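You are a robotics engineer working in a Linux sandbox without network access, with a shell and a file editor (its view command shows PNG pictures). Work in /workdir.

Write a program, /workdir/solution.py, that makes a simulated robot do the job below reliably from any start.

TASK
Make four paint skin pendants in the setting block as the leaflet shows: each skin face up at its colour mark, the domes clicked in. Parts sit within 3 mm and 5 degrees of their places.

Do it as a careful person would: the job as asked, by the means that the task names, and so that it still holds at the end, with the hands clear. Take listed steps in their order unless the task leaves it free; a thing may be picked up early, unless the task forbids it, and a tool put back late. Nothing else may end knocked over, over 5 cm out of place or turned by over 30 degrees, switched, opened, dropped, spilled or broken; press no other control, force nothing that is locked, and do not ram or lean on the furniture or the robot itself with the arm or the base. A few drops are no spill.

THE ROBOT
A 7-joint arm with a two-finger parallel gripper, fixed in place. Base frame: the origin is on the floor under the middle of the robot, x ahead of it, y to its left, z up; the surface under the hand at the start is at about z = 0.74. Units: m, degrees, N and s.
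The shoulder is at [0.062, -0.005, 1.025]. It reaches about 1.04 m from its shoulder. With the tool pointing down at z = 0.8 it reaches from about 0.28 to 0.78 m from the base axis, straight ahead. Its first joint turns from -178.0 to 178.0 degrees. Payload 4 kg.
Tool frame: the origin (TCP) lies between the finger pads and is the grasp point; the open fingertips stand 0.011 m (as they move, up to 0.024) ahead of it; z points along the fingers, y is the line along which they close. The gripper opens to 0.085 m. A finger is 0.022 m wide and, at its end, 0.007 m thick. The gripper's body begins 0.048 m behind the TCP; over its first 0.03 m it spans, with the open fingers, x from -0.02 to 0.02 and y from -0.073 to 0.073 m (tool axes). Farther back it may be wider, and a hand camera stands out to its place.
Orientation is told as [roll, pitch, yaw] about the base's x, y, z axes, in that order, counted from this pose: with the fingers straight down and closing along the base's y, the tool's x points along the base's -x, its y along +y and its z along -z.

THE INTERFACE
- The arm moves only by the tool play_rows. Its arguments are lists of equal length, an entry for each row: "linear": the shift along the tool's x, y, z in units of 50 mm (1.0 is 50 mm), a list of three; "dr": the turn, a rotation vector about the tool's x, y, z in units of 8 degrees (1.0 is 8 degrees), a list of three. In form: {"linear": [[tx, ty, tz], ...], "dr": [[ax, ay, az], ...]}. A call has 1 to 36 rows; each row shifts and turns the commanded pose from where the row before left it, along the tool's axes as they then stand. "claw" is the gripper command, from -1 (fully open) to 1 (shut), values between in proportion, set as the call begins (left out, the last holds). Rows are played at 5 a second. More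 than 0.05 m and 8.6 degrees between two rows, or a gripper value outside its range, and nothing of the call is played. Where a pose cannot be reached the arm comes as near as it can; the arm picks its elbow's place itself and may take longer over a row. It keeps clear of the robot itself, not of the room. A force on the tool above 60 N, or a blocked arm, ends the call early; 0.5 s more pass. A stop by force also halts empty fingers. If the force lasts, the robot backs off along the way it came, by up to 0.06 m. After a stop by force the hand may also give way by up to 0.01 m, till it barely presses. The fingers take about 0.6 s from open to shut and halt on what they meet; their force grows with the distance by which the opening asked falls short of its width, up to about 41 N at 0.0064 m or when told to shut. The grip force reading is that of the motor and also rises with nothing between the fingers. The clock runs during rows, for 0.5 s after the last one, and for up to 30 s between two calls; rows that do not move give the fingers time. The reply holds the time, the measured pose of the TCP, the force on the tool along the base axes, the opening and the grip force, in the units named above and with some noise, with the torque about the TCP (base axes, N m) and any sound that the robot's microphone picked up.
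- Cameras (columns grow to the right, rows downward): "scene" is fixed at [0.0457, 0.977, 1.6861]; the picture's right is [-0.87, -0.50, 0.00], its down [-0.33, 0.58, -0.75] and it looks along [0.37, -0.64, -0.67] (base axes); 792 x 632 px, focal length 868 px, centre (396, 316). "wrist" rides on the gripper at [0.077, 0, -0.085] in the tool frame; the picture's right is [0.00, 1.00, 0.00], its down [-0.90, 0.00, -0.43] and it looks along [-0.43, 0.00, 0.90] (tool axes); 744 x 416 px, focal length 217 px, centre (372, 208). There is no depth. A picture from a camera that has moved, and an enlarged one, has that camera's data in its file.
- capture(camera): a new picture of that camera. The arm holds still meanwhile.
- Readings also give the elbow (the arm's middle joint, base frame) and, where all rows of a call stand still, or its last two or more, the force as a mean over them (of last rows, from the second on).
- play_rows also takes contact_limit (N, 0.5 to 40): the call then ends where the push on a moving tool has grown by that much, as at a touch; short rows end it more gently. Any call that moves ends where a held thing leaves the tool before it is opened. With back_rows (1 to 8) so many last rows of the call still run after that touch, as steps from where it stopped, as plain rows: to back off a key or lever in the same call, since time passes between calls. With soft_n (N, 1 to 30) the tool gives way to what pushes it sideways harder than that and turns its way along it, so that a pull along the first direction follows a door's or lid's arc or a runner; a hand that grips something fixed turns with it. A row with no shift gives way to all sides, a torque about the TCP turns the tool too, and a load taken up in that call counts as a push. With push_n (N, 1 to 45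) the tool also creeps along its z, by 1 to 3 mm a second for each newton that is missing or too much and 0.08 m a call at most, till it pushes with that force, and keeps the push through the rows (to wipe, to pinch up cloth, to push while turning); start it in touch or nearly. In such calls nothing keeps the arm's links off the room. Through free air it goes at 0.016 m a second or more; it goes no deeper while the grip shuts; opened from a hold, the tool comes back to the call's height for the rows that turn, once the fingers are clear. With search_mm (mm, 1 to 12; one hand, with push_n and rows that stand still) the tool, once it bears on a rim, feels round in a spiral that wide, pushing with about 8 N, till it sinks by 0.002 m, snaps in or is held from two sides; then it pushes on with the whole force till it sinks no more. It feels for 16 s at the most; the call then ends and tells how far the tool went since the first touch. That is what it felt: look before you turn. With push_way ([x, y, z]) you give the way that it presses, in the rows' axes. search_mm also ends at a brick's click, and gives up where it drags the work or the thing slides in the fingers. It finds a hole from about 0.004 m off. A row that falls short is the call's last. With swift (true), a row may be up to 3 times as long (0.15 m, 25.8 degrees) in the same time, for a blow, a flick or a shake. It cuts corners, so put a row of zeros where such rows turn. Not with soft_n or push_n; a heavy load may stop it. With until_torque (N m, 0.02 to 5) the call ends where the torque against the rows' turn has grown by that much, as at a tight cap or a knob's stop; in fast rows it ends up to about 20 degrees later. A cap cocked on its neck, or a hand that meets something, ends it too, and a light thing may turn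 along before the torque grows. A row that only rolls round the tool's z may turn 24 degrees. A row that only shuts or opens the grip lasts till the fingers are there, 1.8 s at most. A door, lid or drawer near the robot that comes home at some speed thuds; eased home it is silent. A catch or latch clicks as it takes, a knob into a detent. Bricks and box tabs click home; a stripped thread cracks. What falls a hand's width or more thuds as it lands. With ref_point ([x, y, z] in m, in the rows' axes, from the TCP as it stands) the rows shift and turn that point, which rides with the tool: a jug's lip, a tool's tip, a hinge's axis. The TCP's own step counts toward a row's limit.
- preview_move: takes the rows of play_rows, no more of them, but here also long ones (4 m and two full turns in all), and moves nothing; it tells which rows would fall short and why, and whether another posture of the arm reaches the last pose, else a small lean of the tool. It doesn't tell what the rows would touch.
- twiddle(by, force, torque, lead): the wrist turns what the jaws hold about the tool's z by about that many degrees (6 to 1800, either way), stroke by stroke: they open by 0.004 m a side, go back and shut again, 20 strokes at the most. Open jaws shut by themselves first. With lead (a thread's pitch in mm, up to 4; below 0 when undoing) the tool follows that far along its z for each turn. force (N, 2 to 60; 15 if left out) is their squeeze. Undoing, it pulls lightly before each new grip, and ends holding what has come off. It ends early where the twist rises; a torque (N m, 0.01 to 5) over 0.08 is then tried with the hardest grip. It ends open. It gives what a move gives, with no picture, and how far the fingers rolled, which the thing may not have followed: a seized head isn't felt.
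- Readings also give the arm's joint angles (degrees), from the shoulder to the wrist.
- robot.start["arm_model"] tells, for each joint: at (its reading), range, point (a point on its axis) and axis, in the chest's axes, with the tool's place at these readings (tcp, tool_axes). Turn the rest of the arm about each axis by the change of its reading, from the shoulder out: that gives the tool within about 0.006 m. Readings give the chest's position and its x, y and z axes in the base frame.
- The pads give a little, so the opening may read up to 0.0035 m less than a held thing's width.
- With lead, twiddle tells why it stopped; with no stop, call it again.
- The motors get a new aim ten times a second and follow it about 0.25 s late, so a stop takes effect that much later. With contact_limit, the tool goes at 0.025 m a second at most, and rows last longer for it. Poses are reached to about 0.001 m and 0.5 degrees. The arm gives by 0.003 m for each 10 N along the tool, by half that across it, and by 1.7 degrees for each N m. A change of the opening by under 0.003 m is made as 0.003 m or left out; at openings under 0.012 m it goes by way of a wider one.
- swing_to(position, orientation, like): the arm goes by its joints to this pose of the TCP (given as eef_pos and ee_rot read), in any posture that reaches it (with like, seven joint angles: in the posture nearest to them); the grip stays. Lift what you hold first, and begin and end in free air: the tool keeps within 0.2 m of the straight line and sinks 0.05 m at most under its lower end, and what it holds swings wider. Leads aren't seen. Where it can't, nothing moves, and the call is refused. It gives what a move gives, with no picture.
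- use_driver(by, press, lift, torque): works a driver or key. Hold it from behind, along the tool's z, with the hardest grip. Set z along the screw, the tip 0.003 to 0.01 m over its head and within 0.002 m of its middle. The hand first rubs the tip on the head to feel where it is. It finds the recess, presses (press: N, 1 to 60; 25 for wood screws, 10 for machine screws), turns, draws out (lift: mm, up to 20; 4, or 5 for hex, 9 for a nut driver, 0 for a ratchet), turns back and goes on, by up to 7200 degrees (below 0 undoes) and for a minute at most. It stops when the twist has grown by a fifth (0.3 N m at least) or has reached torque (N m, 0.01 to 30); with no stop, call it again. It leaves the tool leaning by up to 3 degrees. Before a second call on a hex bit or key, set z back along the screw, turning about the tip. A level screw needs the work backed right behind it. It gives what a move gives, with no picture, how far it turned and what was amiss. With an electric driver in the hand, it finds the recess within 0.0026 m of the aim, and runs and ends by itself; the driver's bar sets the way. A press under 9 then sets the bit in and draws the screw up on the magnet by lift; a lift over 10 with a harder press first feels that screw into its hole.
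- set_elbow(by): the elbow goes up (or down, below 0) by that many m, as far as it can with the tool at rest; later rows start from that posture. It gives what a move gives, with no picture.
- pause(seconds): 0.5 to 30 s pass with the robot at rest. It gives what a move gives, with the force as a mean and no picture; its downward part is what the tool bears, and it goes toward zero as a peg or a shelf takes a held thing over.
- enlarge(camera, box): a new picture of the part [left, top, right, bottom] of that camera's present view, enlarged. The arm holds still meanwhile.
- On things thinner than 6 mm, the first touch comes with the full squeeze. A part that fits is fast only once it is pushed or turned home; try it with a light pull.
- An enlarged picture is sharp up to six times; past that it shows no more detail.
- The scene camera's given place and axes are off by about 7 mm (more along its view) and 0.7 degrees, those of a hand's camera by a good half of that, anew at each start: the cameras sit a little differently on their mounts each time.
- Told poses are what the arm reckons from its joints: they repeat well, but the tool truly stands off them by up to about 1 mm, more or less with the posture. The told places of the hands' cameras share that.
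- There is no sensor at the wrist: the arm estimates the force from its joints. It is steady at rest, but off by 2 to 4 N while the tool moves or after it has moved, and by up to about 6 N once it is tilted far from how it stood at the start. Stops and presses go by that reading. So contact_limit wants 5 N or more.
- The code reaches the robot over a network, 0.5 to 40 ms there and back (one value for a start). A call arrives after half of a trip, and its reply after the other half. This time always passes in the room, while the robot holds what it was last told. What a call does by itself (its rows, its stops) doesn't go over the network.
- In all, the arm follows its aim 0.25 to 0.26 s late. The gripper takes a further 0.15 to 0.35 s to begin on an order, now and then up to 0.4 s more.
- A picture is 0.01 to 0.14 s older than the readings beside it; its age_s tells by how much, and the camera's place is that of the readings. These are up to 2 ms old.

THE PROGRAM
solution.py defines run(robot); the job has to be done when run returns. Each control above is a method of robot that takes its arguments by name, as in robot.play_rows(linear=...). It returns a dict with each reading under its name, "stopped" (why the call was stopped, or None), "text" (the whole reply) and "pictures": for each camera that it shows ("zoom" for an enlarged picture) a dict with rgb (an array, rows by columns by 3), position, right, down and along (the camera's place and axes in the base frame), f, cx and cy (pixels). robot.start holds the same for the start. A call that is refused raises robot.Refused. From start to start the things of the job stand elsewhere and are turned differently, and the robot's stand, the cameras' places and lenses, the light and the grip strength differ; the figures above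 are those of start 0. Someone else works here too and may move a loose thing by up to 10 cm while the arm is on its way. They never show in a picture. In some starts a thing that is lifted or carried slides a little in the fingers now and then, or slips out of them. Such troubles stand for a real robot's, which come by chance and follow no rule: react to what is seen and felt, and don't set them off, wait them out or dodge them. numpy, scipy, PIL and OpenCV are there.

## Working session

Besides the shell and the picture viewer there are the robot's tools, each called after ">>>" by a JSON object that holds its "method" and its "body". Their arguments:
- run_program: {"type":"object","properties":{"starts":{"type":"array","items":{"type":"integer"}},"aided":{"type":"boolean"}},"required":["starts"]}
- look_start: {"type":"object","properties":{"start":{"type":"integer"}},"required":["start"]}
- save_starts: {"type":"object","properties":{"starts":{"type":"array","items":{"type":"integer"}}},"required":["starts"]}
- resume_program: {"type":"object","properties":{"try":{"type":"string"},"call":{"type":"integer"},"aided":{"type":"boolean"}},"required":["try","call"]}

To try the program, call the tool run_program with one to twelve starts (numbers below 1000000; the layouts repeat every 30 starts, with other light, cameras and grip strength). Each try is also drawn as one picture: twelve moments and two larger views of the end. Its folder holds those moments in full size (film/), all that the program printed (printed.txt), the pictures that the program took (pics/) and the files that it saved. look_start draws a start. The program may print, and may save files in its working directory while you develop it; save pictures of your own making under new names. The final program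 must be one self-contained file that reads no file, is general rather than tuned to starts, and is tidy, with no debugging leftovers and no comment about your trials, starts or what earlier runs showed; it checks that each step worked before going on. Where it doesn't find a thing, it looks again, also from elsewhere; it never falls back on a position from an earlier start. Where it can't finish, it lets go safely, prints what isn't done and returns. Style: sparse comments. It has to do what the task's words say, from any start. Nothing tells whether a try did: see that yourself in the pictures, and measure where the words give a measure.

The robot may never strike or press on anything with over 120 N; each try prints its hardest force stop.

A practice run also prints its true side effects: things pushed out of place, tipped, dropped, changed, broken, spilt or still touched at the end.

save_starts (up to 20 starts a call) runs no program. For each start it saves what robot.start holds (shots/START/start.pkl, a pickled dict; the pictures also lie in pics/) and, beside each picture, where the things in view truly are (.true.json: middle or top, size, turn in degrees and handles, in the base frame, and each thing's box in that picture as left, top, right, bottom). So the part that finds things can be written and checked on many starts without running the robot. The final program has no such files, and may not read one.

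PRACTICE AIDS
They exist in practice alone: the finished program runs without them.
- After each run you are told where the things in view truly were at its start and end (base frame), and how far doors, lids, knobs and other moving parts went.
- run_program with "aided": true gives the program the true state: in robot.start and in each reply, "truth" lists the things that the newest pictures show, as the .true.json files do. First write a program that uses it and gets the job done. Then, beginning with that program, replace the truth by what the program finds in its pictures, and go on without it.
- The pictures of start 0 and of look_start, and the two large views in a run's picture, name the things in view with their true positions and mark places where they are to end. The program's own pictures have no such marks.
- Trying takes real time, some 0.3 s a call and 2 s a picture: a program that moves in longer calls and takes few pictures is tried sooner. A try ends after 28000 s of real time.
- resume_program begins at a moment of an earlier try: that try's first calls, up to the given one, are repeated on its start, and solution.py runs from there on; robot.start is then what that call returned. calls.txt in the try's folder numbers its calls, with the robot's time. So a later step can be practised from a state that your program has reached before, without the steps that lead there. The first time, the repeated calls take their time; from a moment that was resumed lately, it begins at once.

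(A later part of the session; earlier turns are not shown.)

```bash
cd /workdir/dev; cat src/d_models.py src/e_parts.py
```

```text
NEST_PITCH, NEST_Y, MARK_Y = 57.6 * MM, 7 * MM, -30.7 * MM
RING_IN, RING_OUT, RING_HEIGHT = 18.65 * MM, 22.33 * MM, 2.5 * MM
MARK_SIZE = np.array([26.05, 14.12]) * MM
BLOCK_SIZE = np.array([250, 90]) * MM
NEST_X = (np.arange(4) - 1.5) * NEST_PITCH


def finger_edges(gap):
    """Points and tangents of the fingertips' outline, in the tool frame."""
    along = np.linspace(0, 1, 8)[:, None]
    lines = np.array([[(10.5, 5.5, -1.6), (10.5, 1.5, -1.6)], [(6, -0.3, 0), (-6, -0.3, 0)],
                      [(11, 6.5, -8), (11, 6.5, -4)]]) * MM + (0, gap / 2, tip_ahead(gap))
    lines = np.concatenate([lines, lines[:, ::-1] * (1, -1, 1)])
    points = np.vstack([a + along * (b - a) for a, b in lines])
    return points, np.repeat(unit(lines[:, 1] - lines[:, 0]), len(along), 0)


def finger_outline(view):
    points, tangents = finger_edges(view.gap)
    uv, normal = view.trace(view.tool_pos + points @ view.tool_rot.T, tangents @ view.tool_rot.T)
    return uv, normal, -np.ones(len(uv)), np.ones(len(uv))


def rough_mount(view):
    """The camera's shift on its mount, to a millimetre, from where the dark fingers show."""
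    points, tangents = finger_edges(view.gap)
    normal = finger_outline(view)[1]
    span = np.arange(-12, 12.1, 0.75) * MM
    shifts = np.stack(np.meshgrid(span, span, span[::2]), -1).reshape(-1, 3) @ CAMERA_AXES.T
    uv = view.project(view.tool_pos + (points[::2] - shifts[:, None]) @ view.tool_rot.T)
    grey = np.log(view.smooth.mean(2) + 10)
    contrast = sample(grey, uv + 4 * normal[::2]) - sample(grey, uv - 4 * normal[::2])
    return np.r_[shifts[np.minimum(contrast, 0.4).sum(1).argmax()], 0, 0, 0]


def block_outline(pose, view, empty=(True,) * 4):
    """The colour marks and those edges of the rings that hide their own sides."""
    origin, rot = pose[:3], turn_z(pose[3])
    eye = (view.told_eye - origin) @ rot
    angles = np.arange(120, 421, 10.0)
    radial, around = towards(angles), towards(angles + 90)
    along = np.linspace(-0.4, 0.4, 7)[:, None]
    points, tangents, signs, weights = [], [], [], []
    for i, x in enumerate(NEST_X):
        centre = np.array([x, NEST_Y, RING_HEIGHT])
        far = radial @ unit(at_height(centre - eye, 0))
        for radius, way in ((RING_OUT, 1), (RING_IN, -1)):
            points.append(centre + radius * radial)
            tangents.append(way * around)
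            signs.append(np.ones(len(angles)))
            weights.append((way * far > 0.1) * float(empty[i]))
        for k in range(4):
            out, side = towards(90.0 * k), towards(90.0 * k + 90)
            points.append((x, MARK_Y, 0) + MARK_SIZE[k % 2] / 2 * out + along * MARK_SIZE[1 - k % 2] * side)
            tangents.append(np.tile(side, (len(along), 1)))
            signs.append(np.zeros(len(along)))
            weights.append(np.ones(len(along)))
    uv, normal = view.trace(origin + np.vstack(points) @ rot.T, np.vstack(tangents) @ rot.T)
    return uv, normal, np.concatenate(signs), np.concatenate(weights) * view.clear_of_hand(uv)


def fit_mount(finger_views, block_view, block):
    """The camera's error on its mount: the fingers give its place, the level block its tilt."""
    views = finger_views + [block_view]
    mount = rough_mount(finger_views[0])

    def outline(x, view):
        view.set_mount(x[:6])
        return block_outline(x[6:], view) if view is block_view else finger_outline(view)

    block_view.set_mount(mount)
    block = fit_edges([block_view], block_outline, block, [4 * MM] * 3 + [2], (24, 16, 10, 6))[0]
    spread = [MM] * 3 + [0.007] * 3 + [2 * MM] * 3 + [1]
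    x = fit_edges(views, outline, np.r_[mount, block], spread, (10, 8, 5, 3, 2))[0]
    shares = [fit_edges([view], outline, x, np.full(10, 1e-7), (2,))[1] for view in views]
    return x[:6], x[6:], min(shares)


class Kind:
    """A round part, in mm: a wall, a cap on it (or none), and rings (radius, height, sign) on top."""

    def __init__(self, name, radius, wall, cap, rings=()):
        self.name, self.radius, self.wall, self.cap = name, radius * MM, wall * MM, cap * MM
        self.height = self.wall + self.cap
        self.rings = [(r * MM, h * MM, sign) for r, h, sign in rings]

    def outline(self, base, axis, view, count=60):
        """Pixels, normals, signs and weights of the silhouette, the wall's top edge and the rings.
        Base and axis may hold many poses."""
        base, axis = base[..., None, :], axis[..., None, :]
        angles = (np.arange(count)[:, None] + 0.5) * 2 * np.pi / count
        first = unit(np.cross(view.axes[:, 0], axis))
        radial = np.cos(angles) * first + np.sin(angles) * np.cross(axis, first)
        sight = view.eye - base - self.wall / 2 * axis - self.radius * radial
        near, above = (radial * sight).sum(-1, keepdims=True), (axis * sight).sum(-1, keepdims=True)
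        bulge = unit(np.concatenate([self.radius * np.abs(above), -self.cap * near * np.sign(above)], -1))
        top = near * above < 0
        radius = self.radius * np.where(top, bulge[..., :1], 1)
        curves = [radius * radial + top * (self.wall + self.cap * bulge[..., 1:]) * axis,
                  self.radius * radial + self.wall * axis]
        signs, weights = [0, 0], [np.ones_like(near), 1.0 * (near > 0.1 * np.abs(above))]
        if self.rings:
            curves, signs, weights = [], [], []
        for radius, height, sign in self.rings:
            curves.append(radius * radial + height * axis)
            signs.append(sign)
            weights.append(1.0 * (above > 0))
        tangents = np.concatenate([np.cross(axis, radial)] * len(curves), -2)
        uv, normal = view.trace(base + np.concatenate(curves, -2), tangents)
        return uv, normal, np.repeat(signs, count), np.concatenate(weights, -2)[..., 0] * view.clear_of_hand(uv)


def axis_of(lean):
    """The unit axis whose horizontal angles from the vertical are these two, in radians."""
    angle = np.maximum(np.linalg.norm(lean, axis=-1, keepdims=True), 1e-9)
    return np.concatenate([np.sin(angle) * lean / angle, np.cos(angle)], -1)


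TRAY = Kind("tray", 17.85, 8.3, 0, [(17.55, 8.3, 0), (16.46, 8.3, 0)])
SKIN = Kind("skin", 14.65, 1.5, 0, [(14.65, 1.5, 0)])
DOME = Kind("dome", 15.24, 7.4, 4.3)
KINDS = (TRAY, SKIN, DOME)
TOPS = np.array([0, 9.5, 9.5, 19]) * MM
LOOP_AT, LOOP_Z, LOOP_RADII = 21.43 * MM, 1.8 * MM, (5.04 * MM, 2.7 * MM)
GRID = 0.5 * MM
BINS = 12


def blurred(image, sigma):
    return cv2.GaussianBlur(image, (0, 0), sigma)


def edge_field(view, middle, count, slack):
    """A plan, and for each edge direction a map of where it has a sharp edge, however faint."""
    fine = view.from_above(middle, 2 * count, GRID / 2)
    soft = blurred(fine.smooth, 3)
    gx, gy, sx, sy = (cv2.Sobel(image, -1, k, 1 - k) for image in (fine.smooth - soft, soft) for k in (1, 0))
    terms = np.dstack([(gx * gx - gy * gy).sum(2), 2 * (gx * gy).sum(2), (gx * gx + gy * gy).sum(2),
                       (sx * sx + sy * sy).sum(2)])
    terms = cv2.resize(blurred(terms, 1), (count, count), interpolation=cv2.INTER_AREA)
    plan = view.from_above(middle, count, GRID)
    valid = cv2.erode(plan.valid, np.ones((5, 5), np.uint8)) > 0
    grain = np.percentile(terms[valid, 2], 30) if valid.any() else 1.0
    scale = valid / (terms[..., 2] + 0.3 * terms[..., 3] + 4 * grain + 1)
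    field = [np.maximum(scale * (terms[..., 0] * np.cos(a) + terms[..., 1] * np.sin(a)), 0) ** 2
             for a in np.arange(BINS) * 2 * np.pi / BINS]
    return plan, np.array([blurred(f.astype(np.float32), slack / GRID) for f in field])


def match(views, middle, span, guesses, slack):
    """Slides each guess (kind, heights, axes) about within span of the middle. For each it gives the
    best score at every place of the grid, and the index of the pose that scored it."""
    side = 2 * int(span / GRID) + 1
    count = side + 139
    fields = [edge_field(view, middle, count, slack) for view in views]
    for kind, heights, axes in guesses:
        bases = at_height(middle, 0) + heights[:, None] * UP
        total = np.zeros((len(bases), side, side), np.float32)
        for plan, field in fields:
            windows = np.lib.stride_tricks.sliding_window_view(field, (side, side), (1, 2))
            uv, normal, _, weight = kind.outline(bases, axes, plan, 36)
            corner = np.clip(uv.astype(int) - side // 2, 0, count - side)
            way = np.round(np.arctan2(normal[..., 1], normal[..., 0]) * BINS / np.pi).astype(int) % BINS
            for i, used in enumerate(weight > 0):
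                score = windows[way[i, used], corner[i, used, 1], corner[i, used, 0]].sum(0) / max(used.sum(), 20)
                total[i] += cv2.dilate(score, np.ones((3, 3), np.uint8)) / len(views)
        yield total.max(0), total.argmax(0)


def grid_point(middle, side, row, column):
    return middle + GRID * np.array([column - side // 2, side // 2 - row, 0])


def axes_round(tilts, step=6):
    """Axes at these tilts from the vertical, in all directions, about a step of degrees apart."""
    counts = [int(360 * np.sin(np.radians(tilt)) / step) + 1 for tilt in tilts]
    return np.vstack([axis_of(np.radians(tilt) * towards(np.arange(count) * 360.0 / count)[:, :2])
                      for tilt, count in zip(tilts, counts)])


def round_things(view, middle, count):
    """Places of whatever has sharp edges all round it at about a part's radius."""
    field = edge_field(view, middle, count, 0.6 * MM)[1]
    disc = cv2.getStructuringElement(cv2.MORPH_ELLIPSE, (13, 13))
    field = np.pad([cv2.dilate(np.minimum(f / 0.3, 1), disc) for f in field], ((0, 0), (30, 30), (30, 30)))
    score = np.zeros((count, count), np.float32)
    for k in range(2 * BINS):
        u, v = np.round(30 + 30 * towards(180.0 * k / BINS)[:2]).astype(int)
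        score += field[k % BINS, v:v + count, u:u + count] / (2 * BINS)
    score = blurred(score, 3)
    peaks = np.nonzero((score == ndimage.maximum_filter(score, 45)) & (score > 0.7))
    return [grid_point(middle, count, r, c) for r, c in zip(*peaks)]


def face_colour(view, centre, axis, radius=11 * MM):
    spread = np.vstack([r * towards(np.arange(0, 360, 12.0)) for r in np.linspace(0.3, 1, 6) * radius])
    return chroma(sample(view.smooth, view.project(centre + spread @ turn(lean_of(axis)).T)).mean(0))


def find_loop(tray, views):
    """The direction of a tray's loop, or None where it does not show."""
    upright = turn(lean_of(tray.axis))
    angles = np.tile(np.arange(0, 360, 15.0), 2)
    radii = np.repeat(LOOP_RADII, len(angles) // 2)[:, None]

    def outline(x, view):
        local = LOOP_AT * towards(x)[..., None, :] + radii * towards(angles) + LOOP_Z * UP
        eye = (view.eye - tray.base) @ upright
        over_rim = local + (eye - local) * (TRAY.wall - LOOP_Z) / max(eye[2] - LOOP_Z, MM)
        clear = np.minimum(*(np.linalg.norm(p[..., :2], axis=-1) for p in (local, over_rim))) > 18.5 * MM
        uv, normal = view.trace(tray.base + local @ upright.T, towards(angles + 90) @ upright.T)
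        return uv, normal, np.zeros(len(angles)), 1.0 * (clear & view.clear_of_hand(uv) & view.inside(uv))

    ways, score, count = np.arange(0, 360.0), 0, 12
    for view in views:
        uv, normal, _, weight = outline(ways, view)
        across = 0.4 * MM * view.f / np.linalg.norm(tray.base - view.eye) * normal
        step = np.abs(sample(view.smooth, uv + across) - sample(view.smooth, uv - across)).max(-1)
        score, count = score + (weight * step / (step + 15)).sum(1), count + weight.sum(1)
    x, share = fit_edges(views, lambda x, view: outline(x[0], view), [ways[(score / count).argmax()]], [2], (6, 4, 3))
    return upright @ towards(x[0]) if (score / count).max() > 0.25 else None


class Part:
    """A part as last seen. The pointer lies in its plane: a tray's loop, a skin's top."""

    def __init__(self, kind, base, axis, score=1.0):
        self.kind, self.base, self.axis, self.score = kind, base, axis, score
        self.share, self.pointer, self.colour = 0.0, None, 0j

    def moved(self, rot, shift):
        part = copy.copy(self)
        part.base, part.axis = rot @ self.base + shift, rot @ self.axis
        part.pointer = None if self.pointer is None else rot @ self.pointer
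        return part

    def is_there(self):
        return self.score > 0.33 and self.share > 0.5

    def top(self):
        return self.base[2] + self.kind.height + self.kind.radius * np.hypot(*self.axis[:2])

    def read_face(self, views):
        """Finds a tray's loop or a skin's colour."""
        if self.kind is TRAY:
            self.pointer = find_loop(self, views)
        if self.kind is SKIN:
            self.colour = max((face_colour(view, self.base, self.axis) for view in views), key=abs)
        return self

    def refine(self, views, spread=(MM, MM, MM, 0.05, 0.05), reach=0.9 * MM):
        """Fits the pose to the edges; each view may stand a little off its told place."""
        upright = turn(lean_of(self.axis))

        def outline(x, view):
            k = 5 + 2 * views.index(view)
            return self.kind.outline(x[:3] + view.axes[:, :2] @ x[k:k + 2], upright @ axis_of(x[3:5]), view)

        offsets = np.zeros(2 * len(views))
        spread = np.r_[spread, offsets + (0.1 * MM if len(views) > 1 else 1e-7)]
        pixels = reach * views[0].f / np.linalg.norm(self.base - views[0].eye)
        reaches = np.round(np.geomspace(max(pixels, 2), 2, 5))
        x, self.share = fit_edges(views, outline, np.r_[self.base, 0, 0, offsets], spread, reaches, 1.0)
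        self.base, self.axis = x[:3], upright @ axis_of(x[3:5])
        return self

    def polished(self, views, spread=(MM, MM, MM, 0.05, 0.05), tries=12):
        """The best of several fits that start a little apart."""
        noise = np.random.default_rng(0).normal(0, 0.8, (tries, 5)) * spread
        best = copy.copy(self).refine(views, spread)
        for jolt in noise:
            if best.share > 0.85:
                break
            trial = copy.copy(best)
            trial.base, trial.axis = best.base + jolt[:3], turn(lean_of(best.axis)) @ axis_of(jolt[3:])
            best = max(best, trial.refine(views, spread), key=lambda part: part.share)
        return best


def best_matches(views, middle, span, guesses, slack=0.5 * MM):
    parts = []
    for (kind, heights, axes), (score, pose) in zip(guesses, match(views, middle, span, guesses, slack)):
        row, column = np.unravel_index(blurred(score, 0.7).argmax(), score.shape)
        base = at_height(grid_point(middle, len(score), row, column), heights[pose[row, column]])
        parts.append(Part(kind, base, axes[pose[row, column]], score[row, column]))
    return parts


def resting_guess(kind, levels, floors, tilts=range(8, 49, 8)):
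    """Poses of a part that lies level at one of the levels, or leans with its low edge on one of the floors."""
    axes = axes_round(tilts, 8)
    propped = np.add.outer(floors, kind.radius * np.hypot(axes[:, 0], axes[:, 1])).ravel()
    return kind, np.r_[levels, propped], np.vstack([UP] * len(levels) + [axes] * len(floors))


def locate(part, views, span, rises=(0,), axes=None):
    """The best pose within span of where the part is thought to be, raised and tipped as given."""
    spread = [MM, MM, MM if len(rises) > 1 else 0.1 * MM] + [0.003 if axes is None else 0.04] * 2
    axes = part.axis[None] if axes is None else axes
    guess = part.kind, part.base[2] + np.repeat(rises, len(axes)), np.tile(axes, (len(rises), 1))
    seen = best_matches(views, part.base + part.kind.wall * UP, span, [guess], 0.3 * MM)[0].polished(views, spread)
    seen.pointer, seen.colour = part.pointer, part.colour
    return seen
```

```bash
cd /workdir/dev; cat src/f_table.py src/g_eyes.py src/h_bench.py
```

```text
def chroma(rgb):
    """Colour as a complex number: its angle is the hue, its size the saturation."""
    return rgb @ np.exp(2j * np.pi * np.arange(3) / 3) / (rgb.max(-1) + 15)


def disc(diameter):
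    return cv2.getStructuringElement(cv2.MORPH_ELLIPSE, (diameter, diameter))


class Overview:
    """Wide pictures as one plan of the table, with colours told against that of the bare top."""
    COUNT, STEP = 700, 2 * MM

    def __init__(self, views, middle):
        rows, columns = np.mgrid[:self.COUNT, :self.COUNT] + 0.5
        self.middle = middle
        self.points = middle + self.STEP * np.dstack([columns - self.COUNT / 2, self.COUNT / 2 - rows, 0 * rows])
        self.rgb, nearest = np.zeros(self.points.shape, np.float32), np.full(rows.shape, np.inf)
        for view in views:
            plan = view.from_above(middle, self.COUNT, self.STEP)
            distance = np.linalg.norm((self.points - view.eye)[..., :2], axis=2)
            better = (plan.valid > 0) & plan.clear_of_hand(np.dstack([columns, rows])) & (distance < nearest)
            self.rgb[better], nearest[better] = plan.rgb[better], distance[better]
        self.seen = np.isfinite(nearest)
        near = self.rgb[nearest < 0.3]
        self.top_colour = np.median(near[near[:, 0] >= np.percentile(near[:, 0], 35)], axis=0) + 1
        self.shade = self.rgb / self.top_colour
        self.dark = np.clip((0.8 - self.shade[..., 0]) / 0.15, 0, 1) * self.seen

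    def read(self, image, points):
        return sample(image, self.COUNT / 2 + (points - self.middle)[..., :2] * (1, -1) / self.STEP)

    def block_guesses(self):
        """Poses at which four colour marks lie in a row on a dark block, best first."""
        vivid = np.minimum(np.ptp(self.rgb, axis=2) / self.top_colour.max(), 0.6)
        grey = self.dark * np.clip(1.5 - 4 * vivid, 0, 1)
        spots = blurred(vivid, 2.5) * blurred(self.dark, 8)
        spots = self.points[(spots == ndimage.maximum_filter(spots, 13)) & (spots > 0.08)]
        marks = np.array([(x + dx, MARK_Y, 0) for x in NEST_X for dx in (-5 * MM, 5 * MM)])
        bare = np.array([(x, y, 0) for x in np.arange(-2, 3) * NEST_PITCH for y in (MARK_Y, -12 * MM, 33 * MM)])
        guesses = []
        for a in spots:
            for b in spots[np.abs(np.linalg.norm(spots - a, axis=1) - 3 * NEST_PITCH) < 12 * MM]:
                rot = turn_z(heading(b - a))
                origin = (a + b) / 2 - rot[:, 1] * MARK_Y
                colourful = np.sort(self.read(vivid, origin + marks @ rot.T))[:4].mean()
                black = self.read(grey, origin + bare @ rot.T).mean()
                guesses.append((colourful * black ** 3, np.r_[origin, heading(b - a)]))
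        guesses.sort(key=lambda guess: -guess[0])
        return [pose for score, pose in guesses[:2] if score > 0.17]

    def boards(self, block):
        dark = (self.shade[..., 0] < 0.65) & (np.abs(chroma(self.rgb)) < 0.25) & self.seen
        dark &= block.outside(self.points) > 6 * MM
        labels = ndimage.label(cv2.morphologyEx(dark.astype(np.uint8), cv2.MORPH_OPEN, disc(7)))[0]
        areas = np.bincount(labels.ravel()) * self.STEP ** 2
        boards = []
        for label in np.nonzero((areas > 0.012) & (areas < 0.05))[0]:
            points = self.points[ndimage.binary_fill_holes(labels == label)]
            board = max((slab_round(points, yaw, self.STEP) for yaw in np.arange(0, 90.0)),
                        key=lambda slab: 2 * (slab.outside(points) < 0).sum() - slab.size.prod() / self.STEP ** 2)
            if board.size.min() > 0.11 and board.size.max() < 0.3:
                boards.append(board)
        return boards

    def overhang(self, slabs):
        """A map of the distance beyond the free top, which ends at the leaflet, a cloth or the edge."""
        level = self.shade.mean(2)
        free = (np.ptp(self.shade, axis=2) < 0.13 * level) & (np.abs(level - 0.9) < 0.4)
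        free = cv2.morphologyEx(free.astype(np.uint8), cv2.MORPH_OPEN, disc(5))
        for slab in slabs:
            free |= slab.outside(self.points) < 10 * MM
        free |= np.linalg.norm(self.points[..., :2], axis=2) < NEAR_ZONE
        free = cv2.morphologyEx(free, cv2.MORPH_CLOSE, disc(31))
        return cv2.distanceTransform(1 - free, cv2.DIST_L2, 5) * self.STEP


class Slab:
    """A rectangle on the table with a level top: a board or the block."""

    def __init__(self, centre, yaw, size):
        self.centre, self.yaw, self.size = centre, yaw, np.asarray(size)

    def outside(self, points):
        """How far the points lie outside of it; below 0 within."""
        return (np.abs(((points - self.centre) @ turn_z(self.yaw))[..., :2]) - self.size / 2).max(-1)


def slab_round(points, yaw, step):
    """The board of this yaw round the points, without their narrow spurs."""
    ends = []
    for values in (points @ turn_z(yaw))[:, :2].T:
        counts, edges = np.histogram(values, np.arange(values.min() - step, values.max() + 2 * step, step))
        counts = ndimage.uniform_filter1d(counts, 3)
        wide = np.nonzero(counts > 0.35 * counts.max())[0]
        ends.append((edges[wide[0]], edges[wide[-1] + 1]))
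    return Slab(turn_z(yaw) @ np.r_[np.mean(ends, 1), BOARD_Z], yaw, np.ptp(ends, axis=1))


class Eyes:
    """The wrist camera."""

    def __init__(self, arm):
        picture = arm.robot.start["pictures"]["wrist"]
        self.arm, self.f = arm, picture["f"]
        self.centre, self.size = np.array([picture["cx"], picture["cy"]]), np.array(picture["rgb"].shape[1::-1])
        self.mount = np.zeros(6)

    def stand(self, spot, height, out=0.0, side=0.0, lean=0.0):
        """Puts the camera at this height over the table, so far outward and leftward of the spot."""
        outward = towards(self.arm.bearing(spot))
        pose = self.arm.camera_pose(at_height(spot, TABLE_Z + height) + out * outward + side * np.cross(UP, outward), lean)
        self.arm.set_opening(FULL_OPEN)
        if pose is not None:
            self.arm.travel(*pose)

    def look(self, points):
        """An enlarged picture that frames the points."""
        arm = self.arm
        arm.rest()
        local = ((points - arm.pos) @ arm.rot - CAMERA_AT - self.mount[:3]) @ CAMERA_AXES @ turn(self.mount[3:])
        uv = self.centre + self.f * local[:, :2] / np.maximum(local[:, 2:], MM)
        low, high = np.clip(uv.min(0), 0, self.size), np.clip(uv.max(0), 0, self.size)
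        size = self.size * max(((high - low) / self.size).max(), 1 / 6)
        corner = np.clip((low + high - size) / 2, 0, self.size - size)
        box = np.round(np.r_[corner, corner + size]).astype(int).tolist()
        return View(arm.robot.enlarge(camera="wrist", box=box)["pictures"]["zoom"], arm.pos, arm.gap, self.mount)

    def look_at(self, part, margin):
        return self.look(ring_round(part.base, part.kind.radius + margin))

    def overhead(self, bearing, radius):
        arm = self.arm
        self.stand(arm.shoulder + radius * towards(bearing), 0.39, lean=16)
        arm.rest()
        return View(arm.robot.capture(camera="wrist")["pictures"]["wrist"], arm.pos, arm.gap, self.mount)

    def finger_views(self, bearing):
        """Pictures of the fingertips against the table, at two openings."""
        arm = self.arm
        p = at_height(arm.shoulder + 0.45 * towards(bearing), TABLE_Z + 0.12)
        arm.travel(p, arm.attitude(p))
        views = []
        for opening in (40 * MM, FULL_OPEN):
            arm.set_opening(opening)
            frame = np.vstack([finger_edges(opening + 20 * MM)[0] + (x * MM, 0, 0) for x in (-15, 15)])
            views.insert(0, self.look(arm.pos + frame @ arm.rot.T))
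        return views

    def view_from(self, standpoint, spot):
        self.stand(spot, *standpoint)
        return self.look(ring_round(spot, 31 * MM))

    def identify(self, spot, floors):
        """What lies at this spot, seen from three sides; None if it is no part."""
        spot = at_height(spot, max(*floors, BOARD_Z))
        views = [self.view_from(STANDPOINTS[0], spot)]
        found = [p for p in round_things(views[0], spot + 8 * MM * UP, 160) if apart(p, spot) < 18 * MM]
        if not found:
            return None
        middle = min(found, key=lambda p: apart(p, spot))
        views += [self.view_from(standpoint, middle - 8 * MM * UP) for standpoint in STANDPOINTS[1:]]
        levels, floors = np.arange(min(floors), spot[2] + 14 * MM, 2.9 * MM), np.r_[floors, min(floors) + 3 * MM]
        parts = best_matches(views, middle, 12 * MM, [resting_guess(kind, levels, floors) for kind in KINDS])
        best = max(part.score for part in parts)
        parts = [part.polished(views) for part in parts if part.score > max(0.25, 0.8 * best)]
        best = max(parts, key=lambda part: part.score * part.share, default=None)
        return best.read_face(views) if best and best.share > 0.55 else None


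class Bench:
    """What is known of the things on the table, and the search for them."""

    def __init__(self, eyes):
        self.eyes, self.arm = eyes, eyes.arm
        self.block, self.boards, self.hues = None, [], None
        self.filled = [0] * 4
        self.parts, self.spots, self.doubts, self.posts = [], [], [], []
        self.map = self.overhangs = None
        self.unsearched = np.zeros((0, 3))

    def nest(self, i):
        return self.block.centre + turn_z(self.block.yaw) @ (NEST_X[i], NEST_Y, 0)

    def loop_way(self):
        return towards(self.block.yaw + 90)

    def block_pose(self):
        return np.r_[self.block.centre, self.block.yaw]

    def set_block(self, pose):
        self.block = Slab(pose[:3], pose[3], BLOCK_SIZE)

    def fit_block(self, view, pose, reach, held=None):
        """Draws the block onto a picture; tells whether it is there."""
        def outline(pose, view):
            uv, normal, sign, weight = block_outline(pose, view, np.equal(self.filled, 0))
            if held:
                hull = cv2.convexHull(view.project(ring_round(held.base, held.kind.radius + 9 * MM)).astype(np.float32))
                weight = weight * [cv2.pointPolygonTest(hull, tuple(p), False) < 0 for p in uv]
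            return uv, normal, sign, weight

        pose, share = fit_edges([view], outline, pose, [reach] * 3 + [reach / 2 / MM], (18, 12, 7, 4, 2, 2))
        if share > 0.55:
            self.set_block(pose)
        return share > 0.55

    def see_block(self, i, held=None):
        """Measures the block anew round nest i, from where the hand stands."""
        view = self.eyes.look(ring_round(self.nest(i) - 8 * MM * self.loop_way(), 50 * MM))
        return self.fit_block(view, self.block_pose(), 1.5 * MM, held)

    def block_view(self, pose):
        """A picture of the whole block from above."""
        self.eyes.stand(pose[:3], 0.235, 0.01)
        frame = [ring_round(pose[:3] + turn_z(pose[3]) @ (x, -5 * MM, 0), 45 * MM) for x in NEST_X[[0, 3]]]
        return self.eyes.look(np.vstack(frame))

    def find_block(self):
        first = self.arm.bearing(self.arm.pos if self.block is None else self.block.centre)
        for turned, radius in ((0, 0.58), (-25, 0.58), (25, 0.58), (0, 0.48), (-55, 0.55), (55, 0.55), (0, 0.66),
                               (-90, 0.55), (90, 0.55)):
            view = self.eyes.overhead(np.clip(first + turned, -150, 150), radius)
            for pose in Overview([view], at_height(view.eye, BLOCK_Z)).block_guesses():
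                view = self.block_view(pose)
                closer = Overview([view], pose[:3]).block_guesses()
                if self.fit_block(view, closer[0] if closer else pose, 4 * MM):
                    return
        raise Trouble("the setting block is not to be seen")

    def calibrate(self):
        """Learns how the camera sits on its mount, and the marks' colours."""
        for turned in (0, -20, 20):
            fingers = self.eyes.finger_views(self.arm.bearing(self.block.centre) + turned)
            view = self.block_view(self.block_pose())
            mount, pose, share = fit_mount(fingers, view, self.block_pose())
            if share > 0.35 and abs(pose[2] - BLOCK_Z) < 3 * MM:
                self.eyes.mount = mount
                self.set_block(pose)
                marks = [self.nest(i) + (MARK_Y - NEST_Y) * self.loop_way() for i in range(4)]
                self.hues = np.array([face_colour(view, mark, UP, 5 * MM) for mark in marks])
                return
            self.find_block()
        raise Trouble("the camera cannot be squared with the fingers")

    def survey(self):
        """Maps the table and notes the round things on and by the boards."""
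        bearing = self.arm.bearing(self.block.centre)
        views = [self.eyes.overhead(bearing + turned, radius) for turned, radius in ((-25, 0.58), (0, 0.58), (22, 0.66))]
        self.map = Overview(views, at_height(self.block.centre, BOARD_Z - 2 * MM))
        self.boards = self.map.boards(self.block)
        self.overhangs = self.map.overhang(self.boards + [self.block])
        for board in self.boards:
            self.search_round([board.centre])
            self.unsearched = self.unsearched[board.outside(self.unsearched) < 20 * MM]
            while len(self.unsearched):
                self.search_on()
        self.search_round([self.block.centre] + [board.centre for board in self.boards])

    def overhang(self, points):
        return self.map.read(self.overhangs, points)

    def places(self):
        """A grid over the free top within reach."""
        points = self.map.points[::8, ::8].reshape(-1, 3)
        reach = np.linalg.norm((points - self.arm.shoulder)[:, :2], axis=1)
        return points[(self.overhang(points) < 15 * MM) & (reach > 0.3) & (reach < 0.92)]

    def search_round(self, way):
        """Starts a new search that spreads out from these points."""
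        points = self.places()
        distance = np.min([np.linalg.norm((points - p)[:, :2], axis=1) for p in way], axis=0)
        self.unsearched = points[np.argsort(distance)][:np.count_nonzero(distance < 0.45)]

    def search_on(self):
        """Takes a picture of the next patch and notes the round things in it."""
        first = self.unsearched[0]
        patch = self.unsearched[np.linalg.norm(self.unsearched - first, axis=1) < 0.07]
        middle = at_height(patch.mean(0), TABLE_Z + 16 * MM)
        self.eyes.stand(middle, 0.27, -0.02)
        view = self.eyes.look(ring_round(middle, 0.07))
        uv = view.project(self.unsearched[:, None] + ring_round(np.zeros(3), 27 * MM))
        shown = (view.inside(uv) & view.clear_of_hand(uv)).all(1)
        shown[0] |= not shown.any() or apart(middle, first) < 10 * MM
        self.unsearched = self.unsearched[~shown]
        for spot in round_things(view, middle, 560):
            known = self.spots + [part.base for part in self.parts] + [self.nest(i) for i in range(4)]
            if all(apart(spot, p) > 14 * MM for p in known) and self.overhang(spot[None])[0] < 15 * MM:
                self.spots.append(spot)

    def examine(self, spot):
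        """Identifies what lies at the spot and puts it on record."""
        part = self.eyes.identify(spot, np.unique(np.r_[TABLE_Z, self.floor(ring_round(spot, 15 * MM))]))
        self.doubts = [other for other in self.doubts if apart(other, spot) > 14 * MM] + ([] if part else [spot])
        if part and not any(count and apart(part.base, self.nest(i)) < 4 * MM for i, count in enumerate(self.filled)):
            self.parts = [other for other in self.parts if apart(other.base, part.base) > 10 * MM] + [part]
            if tilt_of(part.axis) < 2.5:
                rests = [z for z in (TABLE_Z, BOARD_Z, BLOCK_Z) if abs(z - part.base[2]) < 2.2 * MM]
                part.base, part.axis = at_height(part.base, rests[0] if rests else part.base[2]), UP
                if part.kind is SKIN and not rests:
                    self.posts.append(part.base)

    def look_for(self, way):
        """Looks for a part that was lost somewhere along this way."""
        count = len(self.parts)
        self.search_round(way)
        for _ in range(8):
            if len(self.parts) > count or not len(self.unsearched):
                return
            known = len(self.spots)
            self.search_on()
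            while len(self.spots) > known:
                self.examine(self.spots.pop())

    def mark_of(self, colour):
        """The number of the mark that has this colour, or None."""
        off = np.abs(np.angle(self.hues * np.conj(colour), deg=True))
        return int(off.argmin()) if abs(colour) > 0.12 and off.min() < 35 else None

    def find(self, kind, i):
        """A loose part of this kind for nest i."""
        while True:
            for part in sorted(self.parts, key=lambda part: apart(part.base, self.nest(i))):
                if part.kind is kind and (kind is not SKIN or self.mark_of(part.colour) == i):
                    return part
            if self.spots:
                self.spots.sort(key=lambda spot: -apart(spot, self.arm.pos))
                self.examine(self.spots.pop())
            elif len(self.unsearched):
                self.search_on()
            else:
                self.spots = self.doubts + [part.base for part in self.parts]
                self.spots += [self.nest(k) for k in range(4) if not self.filled[k]]
                self.parts, self.doubts = [], []
                self.survey()
                raise Trouble(f"no {kind.name} is to be found")

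    def forget(self, part):
        self.parts = [other for other in self.parts if other is not part]

    def floor(self, points):
        """The height of the table, board or block under each point."""
        height = np.full(points.shape[:-1], TABLE_Z)
        for slab in self.boards + [self.block]:
            height = np.where(slab.outside(points) < 4 * MM, np.maximum(height, slab.centre[2]), height)
        return height

    def heights(self, points, without=None):
        """The height of whatever lies under each point, but for one part."""
        height = self.floor(points)
        rounds = [(part.base, part.kind.radius + 3 * MM, part.top()) for part in self.parts if part is not without]
        loops = [part.base + LOOP_AT * part.pointer for part in self.parts if part.kind is TRAY and part.pointer is not None]
        rounds += [(loop, 7 * MM, loop[2] + 2.5 * MM) for loop in loops]
        rounds += [(spot, 24 * MM, TABLE_Z + 25 * MM) for spot in self.spots]
        rounds += [(post, 11 * MM, post[2]) for post in self.posts]
        for i, count in enumerate(self.filled):
            rounds.append((self.nest(i), RING_OUT, BLOCK_Z + RING_HEIGHT))
            if not (without and without.kind is TRAY and apart(without.base, self.nest(i)) < 5 * MM):
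                rounds.append((self.nest(i), TRAY.radius + MM, BLOCK_Z + TOPS[count]))
        for centre, radius, top in rounds:
            near = np.linalg.norm((points - centre)[..., :2], axis=-1) < radius
            height = np.where(near, np.maximum(height, top), height)
        return height

    def free_place(self, kind):
        """The nearest level place with room for the fingers: a post for a skin, else a board if possible."""
        taken = self.spots + self.doubts + [part.base for part in self.parts]
        posts = [post for post in self.posts if all(apart(post, p) > 30 * MM for p in taken)]
        if kind is SKIN and posts:
            return min(posts, key=lambda post: apart(post, self.arm.pos))
        points = self.places()
        reach = np.linalg.norm((points - self.arm.shoulder)[:, :2], axis=1)
        points = points[(reach > 0.42) & (reach < 0.66) & (self.block.outside(points) > 45 * MM)]
        height = self.heights(points)
        inner = self.heights(points[:, None] + ring_round(np.zeros(3), 28 * MM))
        outer = self.heights(points[:, None] + ring_round(np.zeros(3), 40 * MM))
        unfit = (np.abs(inner - height[:, None]).max(1) > MM) | (outer.max(1) > height + MM)
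        for p in taken + self.posts:
            unfit |= np.linalg.norm((points - p)[:, :2], axis=1) < 55 * MM
        cost = np.linalg.norm((points - self.arm.pos)[:, :2], axis=1) + 0.25 * (height < BOARD_Z - MM) + 10 * unfit
        return at_height(points[cost.argmin()], height[cost.argmin()])
```

```bash
cd /workdir/dev; cat src/i_hand.py src/j_job.py
```

```text
GRIP_HEIGHT = {TRAY: 4.2 * MM, SKIN: -2 * MM, DOME: 3.4 * MM}
HIGHEST_GRIP = {TRAY: 6.2 * MM, SKIN: 0.8 * MM, DOME: 5.2 * MM}
FINGER_ROOM = 11 * MM
SQUEEZE = 3.5 * MM
HAND_CORNERS = np.array([(100, 25, -75), (100, -25, -75), (20, 73, -48), (20, -73, -48), (-20, 73, -48),
                         (-20, -73, -48), (-45, 0, -130), (-45, 0, -310), (45, 0, -310), (0, 45, -310),
                         (0, -45, -310)]) * MM


def finger_points(opening):
    """Points on the fingers' ends and outer sides, in the tool frame."""
    return np.array([(x * MM, side * (opening / 2 + out * MM), tip_ahead(opening) - back * MM)
                     for x in np.linspace(-11, 11, 5) for side in (-1, 1)
                     for out, back in ((0, 0), (7.5, 0), (11, 10), (16, 22))])


def levelling(part, pointer):
    """The turn that lays the part level with its pointer this way."""
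    level = turn(-lean_of(part.axis))
    return turn_z(heading(pointer) - heading(level @ part.pointer)) @ level


class Hand:
    """Picks parts up and sets them down. The held part is kept in the tool frame."""

    def __init__(self, bench):
        self.bench, self.eyes, self.arm = bench, bench.eyes, bench.arm
        self.held = None
        self.chance = np.random.default_rng(0)

    def crowding(self, p, rot):
        """A cost for the hand's coming near the leaflet, which leans away from the work."""
        corners = p + HAND_CORNERS @ rot.T
        room = np.maximum(0.45 * (corners[:, 2] - TABLE_Z) - 20 * MM, 0)
        return max((self.bench.overhang(corners) - room).max(), 0) / (4 * MM)

    def plan_grip(self, part, nest, whim):
        """The best tool pose across the part. A slanted grip costs a second one, from a level place."""
        arm, kind = self.arm, part.kind
        upright, width = turn(lean_of(part.axis)), 2 * kind.radius
        fingers = np.vstack([finger_points(width + FINGER_ROOM), finger_points(width)])
        options = []
        for way in np.arange(0, 360, 7.5):
            across, fancy = upright @ towards(way), whim * self.chance.random()
            for slant in (0, -8, 8, -16, 16, -24, 24, -32, 32, -40, 40):
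                along = turn(across * np.radians(slant)) @ -part.axis
                rot = np.c_[np.cross(across, along), across, along]
                lean = tilt_of(-along)
                cost = fancy + (lean / 20) ** 2 + abs(arm.spin_of(part.base, rot)) / 300 + (slant != 0) * 3 + abs(slant) / 30
                if part.pointer is not None and not slant:
                    cost += 6 * (not arm.reaches(nest + 0.03 * UP, levelling(part, self.bench.loop_way()) @ rot))
                    cost += 2 * (part.pointer @ across) ** 2 + 0.7 * (part.pointer @ rot[:, 0] < 0)
                if lean < 38:
                    options.append((cost, rot))
        best = (np.inf, None)
        for cost, rot in sorted(options, key=lambda option: option[0]):
            if cost >= best[0]:
                break
            for shift in (0, -5 * MM, 5 * MM):
                p = part.base + GRIP_HEIGHT[kind] * part.axis + shift * rot[:, 0] - tip_ahead(width) * rot[:, 2]
                if not (arm.reaches(p, rot) and arm.reaches(p - 0.03 * rot[:, 2], rot)):
                    continue
                points = p + fingers @ rot.T
                gap = 0.1 * MM if kind is SKIN else 0.8 * MM
                rise = max((self.bench.heights(points, part) + gap - points[:, 2]).max() / part.axis[2], 0)
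                excess = max(GRIP_HEIGHT[kind] + rise - HIGHEST_GRIP[kind], 0)
                total = cost + (rise + 5 * excess + 0.1 * abs(shift)) / MM + self.crowding(p, rot)
                if total < best[0]:
                    best = (total, (p + (rise - excess) * part.axis, rot))
        if best[1] is None:
            raise Trouble(f"a {kind.name} lies out of reach")
        return best[1]

    def holds(self):
        return self.held is not None and abs(self.arm.gap - 2 * self.held.kind.radius) < 0.65 * SQUEEZE

    def in_world(self):
        return self.held.moved(self.arm.rot, self.arm.pos)

    def in_tool(self, part):
        return part.moved(self.arm.rot.T, -self.arm.rot.T @ self.arm.pos)

    def pick(self, part, nest, whim):
        arm, kind = self.arm, part.kind
        p, rot = self.plan_grip(part, nest, whim)
        along = rot[:, 2]
        arm.set_opening(2 * kind.radius + FINGER_ROOM)
        if not arm.travel(p - 0.028 * along, rot):
            raise Trouble(f"the hand cannot get over a {kind.name}")
        self.bench.forget(part)
        seen = locate(part, [self.eyes.look_at(part, 11 * MM)], 5 * MM)
        if not seen.is_there():
            raise Lost(f"a {kind.name} is no longer where it was", [part.base])
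        p = p + (seen.base - part.base) * (1, 1, 0)
        lies_flat = kind is SKIN and not any(apart(post, part.base) < 8 * MM for post in self.bench.posts)
        arm.move(p - 14 * MM * along)
        if arm.feel(p - arm.aim + lies_flat * 3 * MM * along, step=(1 if lies_flat else 2) * MM) and not lies_flat:
            arm.move(arm.pos - 0.8 * MM * along)
        if (p - arm.pos) @ along < 4 * MM:
            arm.set_opening(2 * kind.radius - SQUEEZE)
            self.held = self.in_tool(seen)
            self.held.base[1] = 0
        if not self.holds():
            self.let_go(2 * kind.radius + FINGER_ROOM)
            raise Lost(f"the fingers missed a {kind.name}", [part.base])
        clear = arm.aim - 8 * MM * along
        self.carry([(clear, rot), (at_height(clear, TRAVEL_Z), rot)], 0.015)
        self.check_held()

    def check_grip(self, since):
        if not self.holds():
            name, self.held = self.held.kind.name, None
            raise Lost(f"a {name} slipped from the fingers", np.linspace(since, self.arm.pos, 5))

    def carry(self, poses, step=0.03):
        since = self.arm.pos
        arrived = self.arm.follow(poses, step)
        self.check_grip(since)
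        if not arrived:
            raise Trouble("the hand cannot get there")

    def check_held(self):
        """Measures how the part sits between the fingers. A slide counts once it shows against two backgrounds."""
        arm, earlier = self.arm, []
        for _ in range(4):
            arm.rest()
            self.check_grip(arm.pos)
            part = self.in_world()
            views = [self.eyes.look_at(part, 11 * MM)]
            kept = locate(part, views, 1.5 * MM)
            swings = turn(np.radians(np.arange(-42, 43, 3))[:, None] * arm.rot[:, 1])
            slid = locate(part, views, 8 * MM, np.arange(-7, 5) * MM, swings @ part.axis)
            seen = slid if slid.score > 1.15 * kept.score else kept
            held = self.in_tool(seen.read_face(views))
            if seen.is_there() and (seen is kept or any(np.linalg.norm(held.base - base) < 1.5 * MM for base in earlier)):
                self.held = held
                return
            earlier.append(held.base)
            self.carry([(arm.aim + 12 * MM * (UP + arm.aim_rot[:, 1]), arm.aim_rot)])
        raise Trouble(f"a {part.kind.name} cannot be made out in the fingers")

    def pose_for(self, place, pointer=None):
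        """The tool pose that has the held part level at the place."""
        arm, part, across = self.arm, self.in_world(), self.bench.loop_way()
        if pointer is not None and part.pointer is not None:
            rots = [levelling(part, pointer) @ arm.rot]
        else:
            level = turn(-lean_of(part.axis)) @ arm.rot
            rots = [turn_z(heading(across) - heading(level[:, 1]) + angle) @ level for angle in np.arange(0, 360, 15.0)]

        def cost(rot):
            p = place - rot @ self.held.base
            turning = abs(arm.spin_of(p, rot) - arm.spin_of(arm.pos, arm.rot))
            return (100 * (not arm.reaches(at_height(p, TRAVEL_Z), rot)) + self.crowding(p, rot) + turning / 90
                    + 2 * abs(rot[:, 1] @ across))

        rot = min(rots, key=cost)
        return place - rot @ self.held.base, rot

    def let_go(self, opening):
        arm = self.arm
        arm.set_opening(opening)
        self.held = None
        clear = arm.aim - 15 * MM * arm.aim_rot[:, 2]
        arm.follow([(clear, arm.aim_rot), (at_height(clear, TRAVEL_Z), arm.aim_rot)], 0.01)

    def set_aside(self):
        """Lays the held part down on a free, level place."""
        arm, kind = self.arm, self.held.kind
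        place = self.bench.free_place(kind)
        p, rot = self.pose_for(place)
        height = max(arm.aim[2], TRAVEL_Z)
        since = arm.pos
        arm.follow([(at_height(arm.aim, height), arm.aim_rot), (at_height(p, height), rot), (p + 18 * MM * UP, rot)], 0.03)
        self.check_grip(since)
        arm.feel((p[2] - 12 * MM - arm.aim[2]) * UP, 1.5 * MM)
        self.let_go(2 * kind.radius + FINGER_ROOM)
        self.bench.examine(place)


STEPS = ("tray", "skin", "dome", "click", "last look")
SEAT = {TRAY: 0.0, SKIN: 3.2 * MM, DOME: 6.0 * MM}
DOME_TOP = 12.8 * MM
LANE = 62 * MM
TRIES = 3


class Job:
    def __init__(self, robot):
        self.arm = Arm(robot)
        self.eyes = Eyes(self.arm)
        self.bench = Bench(self.eyes)
        self.hand = Hand(self.bench)
        self.stage = [0] * 4
        self.failures = np.zeros((4, len(STEPS)), int)

    def fall_back(self, i, stage):
        self.stage[i] = self.bench.filled[i] = stage

    def fetch(self, kind, i):
        """Gets a part for nest i squarely into the hand."""
        bench, hand = self.bench, self.hand
        for _ in range(4):
            if not hand.held:
                hand.pick(bench.find(kind, i), bench.nest(i), self.failures[i, self.stage[i]])
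            p, rot = hand.pose_for(bench.nest(i), bench.loop_way())
            oriented = kind is not TRAY or hand.held.pointer is not None
            if oriented and tilt_of(-rot[:, 2]) < 8 and abs(self.arm.spin_of(p, rot)) < MAX_SPIN + 8:
                return
            hand.set_aside()
        raise Trouble(f"no square grip on a {kind.name}")

    def bring(self, i):
        """Carries the part round the other nests to where the camera has nest i in full view. Gives its seat."""
        arm, bench, hand, kind = self.arm, self.bench, self.hand, self.hand.held.kind
        nest, across = bench.nest(i), bench.loop_way()
        p, rot = hand.pose_for(nest, across)
        way = [(arm.aim, arm.aim_rot)]
        if apart(arm.aim, nest) > LANE:
            aside = (arm.aim - nest) @ across
            lane = np.copysign(LANE, aside)
            way = [(arm.aim + (lane - aside) * across, arm.aim_rot)] * int(abs(aside) < LANE) + [(nest + lane * across, rot)]
        hand.carry([(at_height(p, TRAVEL_Z), rot) for p, rot in way + [(p - 0.04 * rot[:, 0], rot)]])
        if not bench.see_block(i, hand.in_world()):
            hand.set_aside()
            bench.find_block()
            raise Trouble("the block was not where it had been")
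        tray = Part(TRAY, bench.nest(i), UP)
        if kind is not TRAY:
            tray = locate(tray, [self.eyes.look_at(tray, 10 * MM)], 3 * MM)
            if not tray.is_there():
                hand.set_aside()
                self.settle(i)
                raise Trouble("the tray was not to be made out")
        hand.check_held()
        return tray.base + SEAT[kind] * UP

    def insert(self, i):
        """Lowers the held part onto its seat; it lifts and tries again if it comes down high or off centre."""
        arm, bench, hand, kind = self.arm, self.bench, self.hand, self.hand.held.kind
        brink = RING_HEIGHT if kind is TRAY else TOPS[1] - SEAT[kind]
        seat, shift = self.bring(i), np.zeros(3)
        for attempt in range(6):
            p, rot = hand.pose_for(seat + shift + (brink + 4 * MM) * UP, bench.loop_way())
            hover = 10 * MM if apart(arm.aim, p) > 5 * MM else 0
            hand.carry([(p + hover * UP, rot)], 0.02)
            arm.feel(-(hover + 13 * MM) * UP)
            arm.rest()
            hand.check_grip(arm.pos)
            miss = hand.in_world().base - seat
            centred = np.hypot(*miss[:2]) < 0.7 * MM
            if (centred if kind is SKIN else miss[2] < 0.6 * brink) or attempt == 5:
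                break
            if kind is TRAY and miss[2] > brink + 4 * MM:
                bench.spots.append(seat)
                raise Trouble("something lies in the nest")
            shift = 0.7 * MM * towards(137.0 * attempt) if centred else shift - 0.5 * at_height(miss, 0)
            if attempt % 2 and kind is not SKIN:
                seat, shift = self.bring(i), np.zeros(3)
        hand.let_go(2 * kind.radius + 7 * MM)

    def review(self, i):
        """Looks at nest i from three sides. Gives its tray and the pictures."""
        bench, eyes = self.bench, self.eyes
        eyes.stand(bench.nest(i), *STANDPOINTS[0])
        if not bench.see_block(i):
            bench.find_block()
        views = [eyes.view_from(standpoint, bench.nest(i)) for standpoint in STANDPOINTS]
        tray = locate(Part(TRAY, bench.nest(i), UP), views, 9 * MM, np.arange(3) * 1.5 * MM, axes_round((0, 5, 10)))
        if not tray.is_there():
            self.fall_back(i, 0)
            raise Lost("the tray is not in its nest", [bench.nest(i)])
        return tray.read_face(views), views

    def askew(self, kind, tray, views):
        """The skin or dome if it has caught on the tray's rim."""
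        seat = tray.base + SEAT[kind] * UP
        guess = resting_guess(kind, [seat[2], tray.base[2] + TOPS[1]], [seat[2]], (6, 12, 18))
        part = best_matches(views, tray.base + TOPS[1] * UP, 16 * MM, [guess], 0.3 * MM)[0].polished(views)
        off = apart(part.base, seat) > 3 * MM or (tilt_of(part.axis) > 5 and part.base[2] > seat[2] + MM)
        return part.read_face(views) if off and part.is_there() else None

    def drag(self, skin, tray):
        """Draws a skin off the rim into its tray with the shut fingertips."""
        arm = self.arm
        p = skin.base + tip_ahead(0) * UP
        arm.set_opening(0)
        arm.travel(p + 12 * MM * UP, arm.attitude(p))
        arm.feel(-16 * MM * UP)
        arm.move(at_height(tray.base, arm.aim[2]), step=MM, push_n=5)
        arm.rest()
        arm.move(at_height(arm.aim, TRAVEL_Z), step=0.01)

    def settle(self, i):
        """Checks the tray and the skin in nest i, and puts right what sits askew."""
        bench = self.bench
        for attempt in range(4):
            tray, views = self.review(i)
            nest, count = bench.nest(i), bench.filled[i]
            skin = count == 2 and self.askew(SKIN, tray, views)
            if skin and bench.mark_of(skin.colour) == i:
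                self.drag(skin, tray)
                continue
            colour = min((face_colour(view, tray.base + TRAY.wall * UP, UP, 8 * MM) for view in views), key=abs)
            if count > 1 and bench.mark_of(colour) != i:
                self.fall_back(i, 1)
                raise Lost("the skin is not in its tray", [nest])
            turned = 180 if tray.pointer is None else abs(wrap(heading(tray.pointer) - heading(bench.loop_way())))
            if turned < (2.5 if count == 1 else 4) and apart(tray.base, nest) < 2.2 * MM and tilt_of(tray.axis) < 2.6:
                return
            if count == 1:
                self.fall_back(i, 0)
                bench.parts.append(tray)
                raise Trouble("the tray sits askew")
            self.hand.pick(tray, nest, attempt)
            self.insert(i)
        raise Trouble("a part stays askew")

    def set_part(self, i):
        kind = KINDS[self.stage[i]]
        if self.bench.filled[i] == self.stage[i]:
            self.fetch(kind, i)
            try:
                self.insert(i)
            except Lost as lost:
                if apart(lost.way[-1], self.bench.nest(i)) > 20 * MM:
                    raise
            self.bench.filled[i] += 1
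        if kind is not DOME:
            self.settle(i)

    def click(self, i):
        """Feels whether the dome lies in its tray, and presses it with the shut fingers till it snaps in."""
        arm, bench = self.arm, self.bench
        nest = bench.nest(i)
        touch = nest + (SEAT[DOME] + DOME_TOP + tip_ahead(0)) * UP
        arm.set_opening(0)
        arm.travel(touch + 10 * MM * UP, arm.aim_rot if apart(arm.aim, nest) < 10 * MM else arm.attitude(nest))
        arm.rest()
        touched, clicked = arm.feel(-14 * MM * UP), False
        seated = touched and arm.pos[2] < touch[2] + (2 + self.failures[i, 3]) * MM
        while seated and not clicked and arm.force[2] < 35 and arm.aim[2] > touch[2] - 18 * MM:
            arm.move(arm.aim - 2 * MM * UP)
            clicked = "heard" in arm.text
        arm.follow([(touch + 8 * MM * UP, arm.aim_rot)], 0.005)
        arm.move(at_height(arm.aim, TRAVEL_Z))
        if clicked:
            return
        dome = self.askew(DOME, *self.review(i))
        if dome:
            self.fall_back(i, 2)
            bench.parts.append(dome)
            raise Trouble("the dome sits askew")
        if not touched:
            self.fall_back(i, 2)
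            raise Lost("the dome is not in its tray", [nest])
        raise Trouble("the dome did not click")

    def take_step(self, i):
        stage = self.stage[i]
        try:
            (self.set_part, self.set_part, self.set_part, self.click, self.settle)[stage](i)
            self.stage[i] += 1
        except Trouble as trouble:
            print(f"Pendant {i + 1}, {STEPS[stage]}: {trouble}.")
            self.failures[i, stage] += 1
            self.recover(trouble)

    def recover(self, trouble):
        """Empties the hand, and looks for what has gone astray."""
        try:
            if self.hand.held:
                self.hand.set_aside()
        except Lost as lost:
            trouble = lost
        if isinstance(trouble, Lost):
            self.bench.look_for(trouble.way)

    def work(self):
        self.bench.find_block()
        self.bench.calibrate()
        self.bench.survey()
        while True:
            due = [i for i, stage in enumerate(self.stage) if stage < len(STEPS) and self.failures[i, stage] < TRIES]
            if not due:
                return
            self.take_step(min(due, key=lambda i: (0, 1, 3, 2, 4)[self.stage[i]]))


def run(robot):
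    job = Job(robot)
    try:
        job.work()
    except Trouble as trouble:
        print(trouble)
    job.arm.move(at_height(job.arm.aim, TABLE_Z + 0.15))
    for i, stage in enumerate(job.stage):
        if stage < len(STEPS):
            print(f"Not done: pendant {i + 1} lacks", ", ".join(STEPS[stage:]))
```

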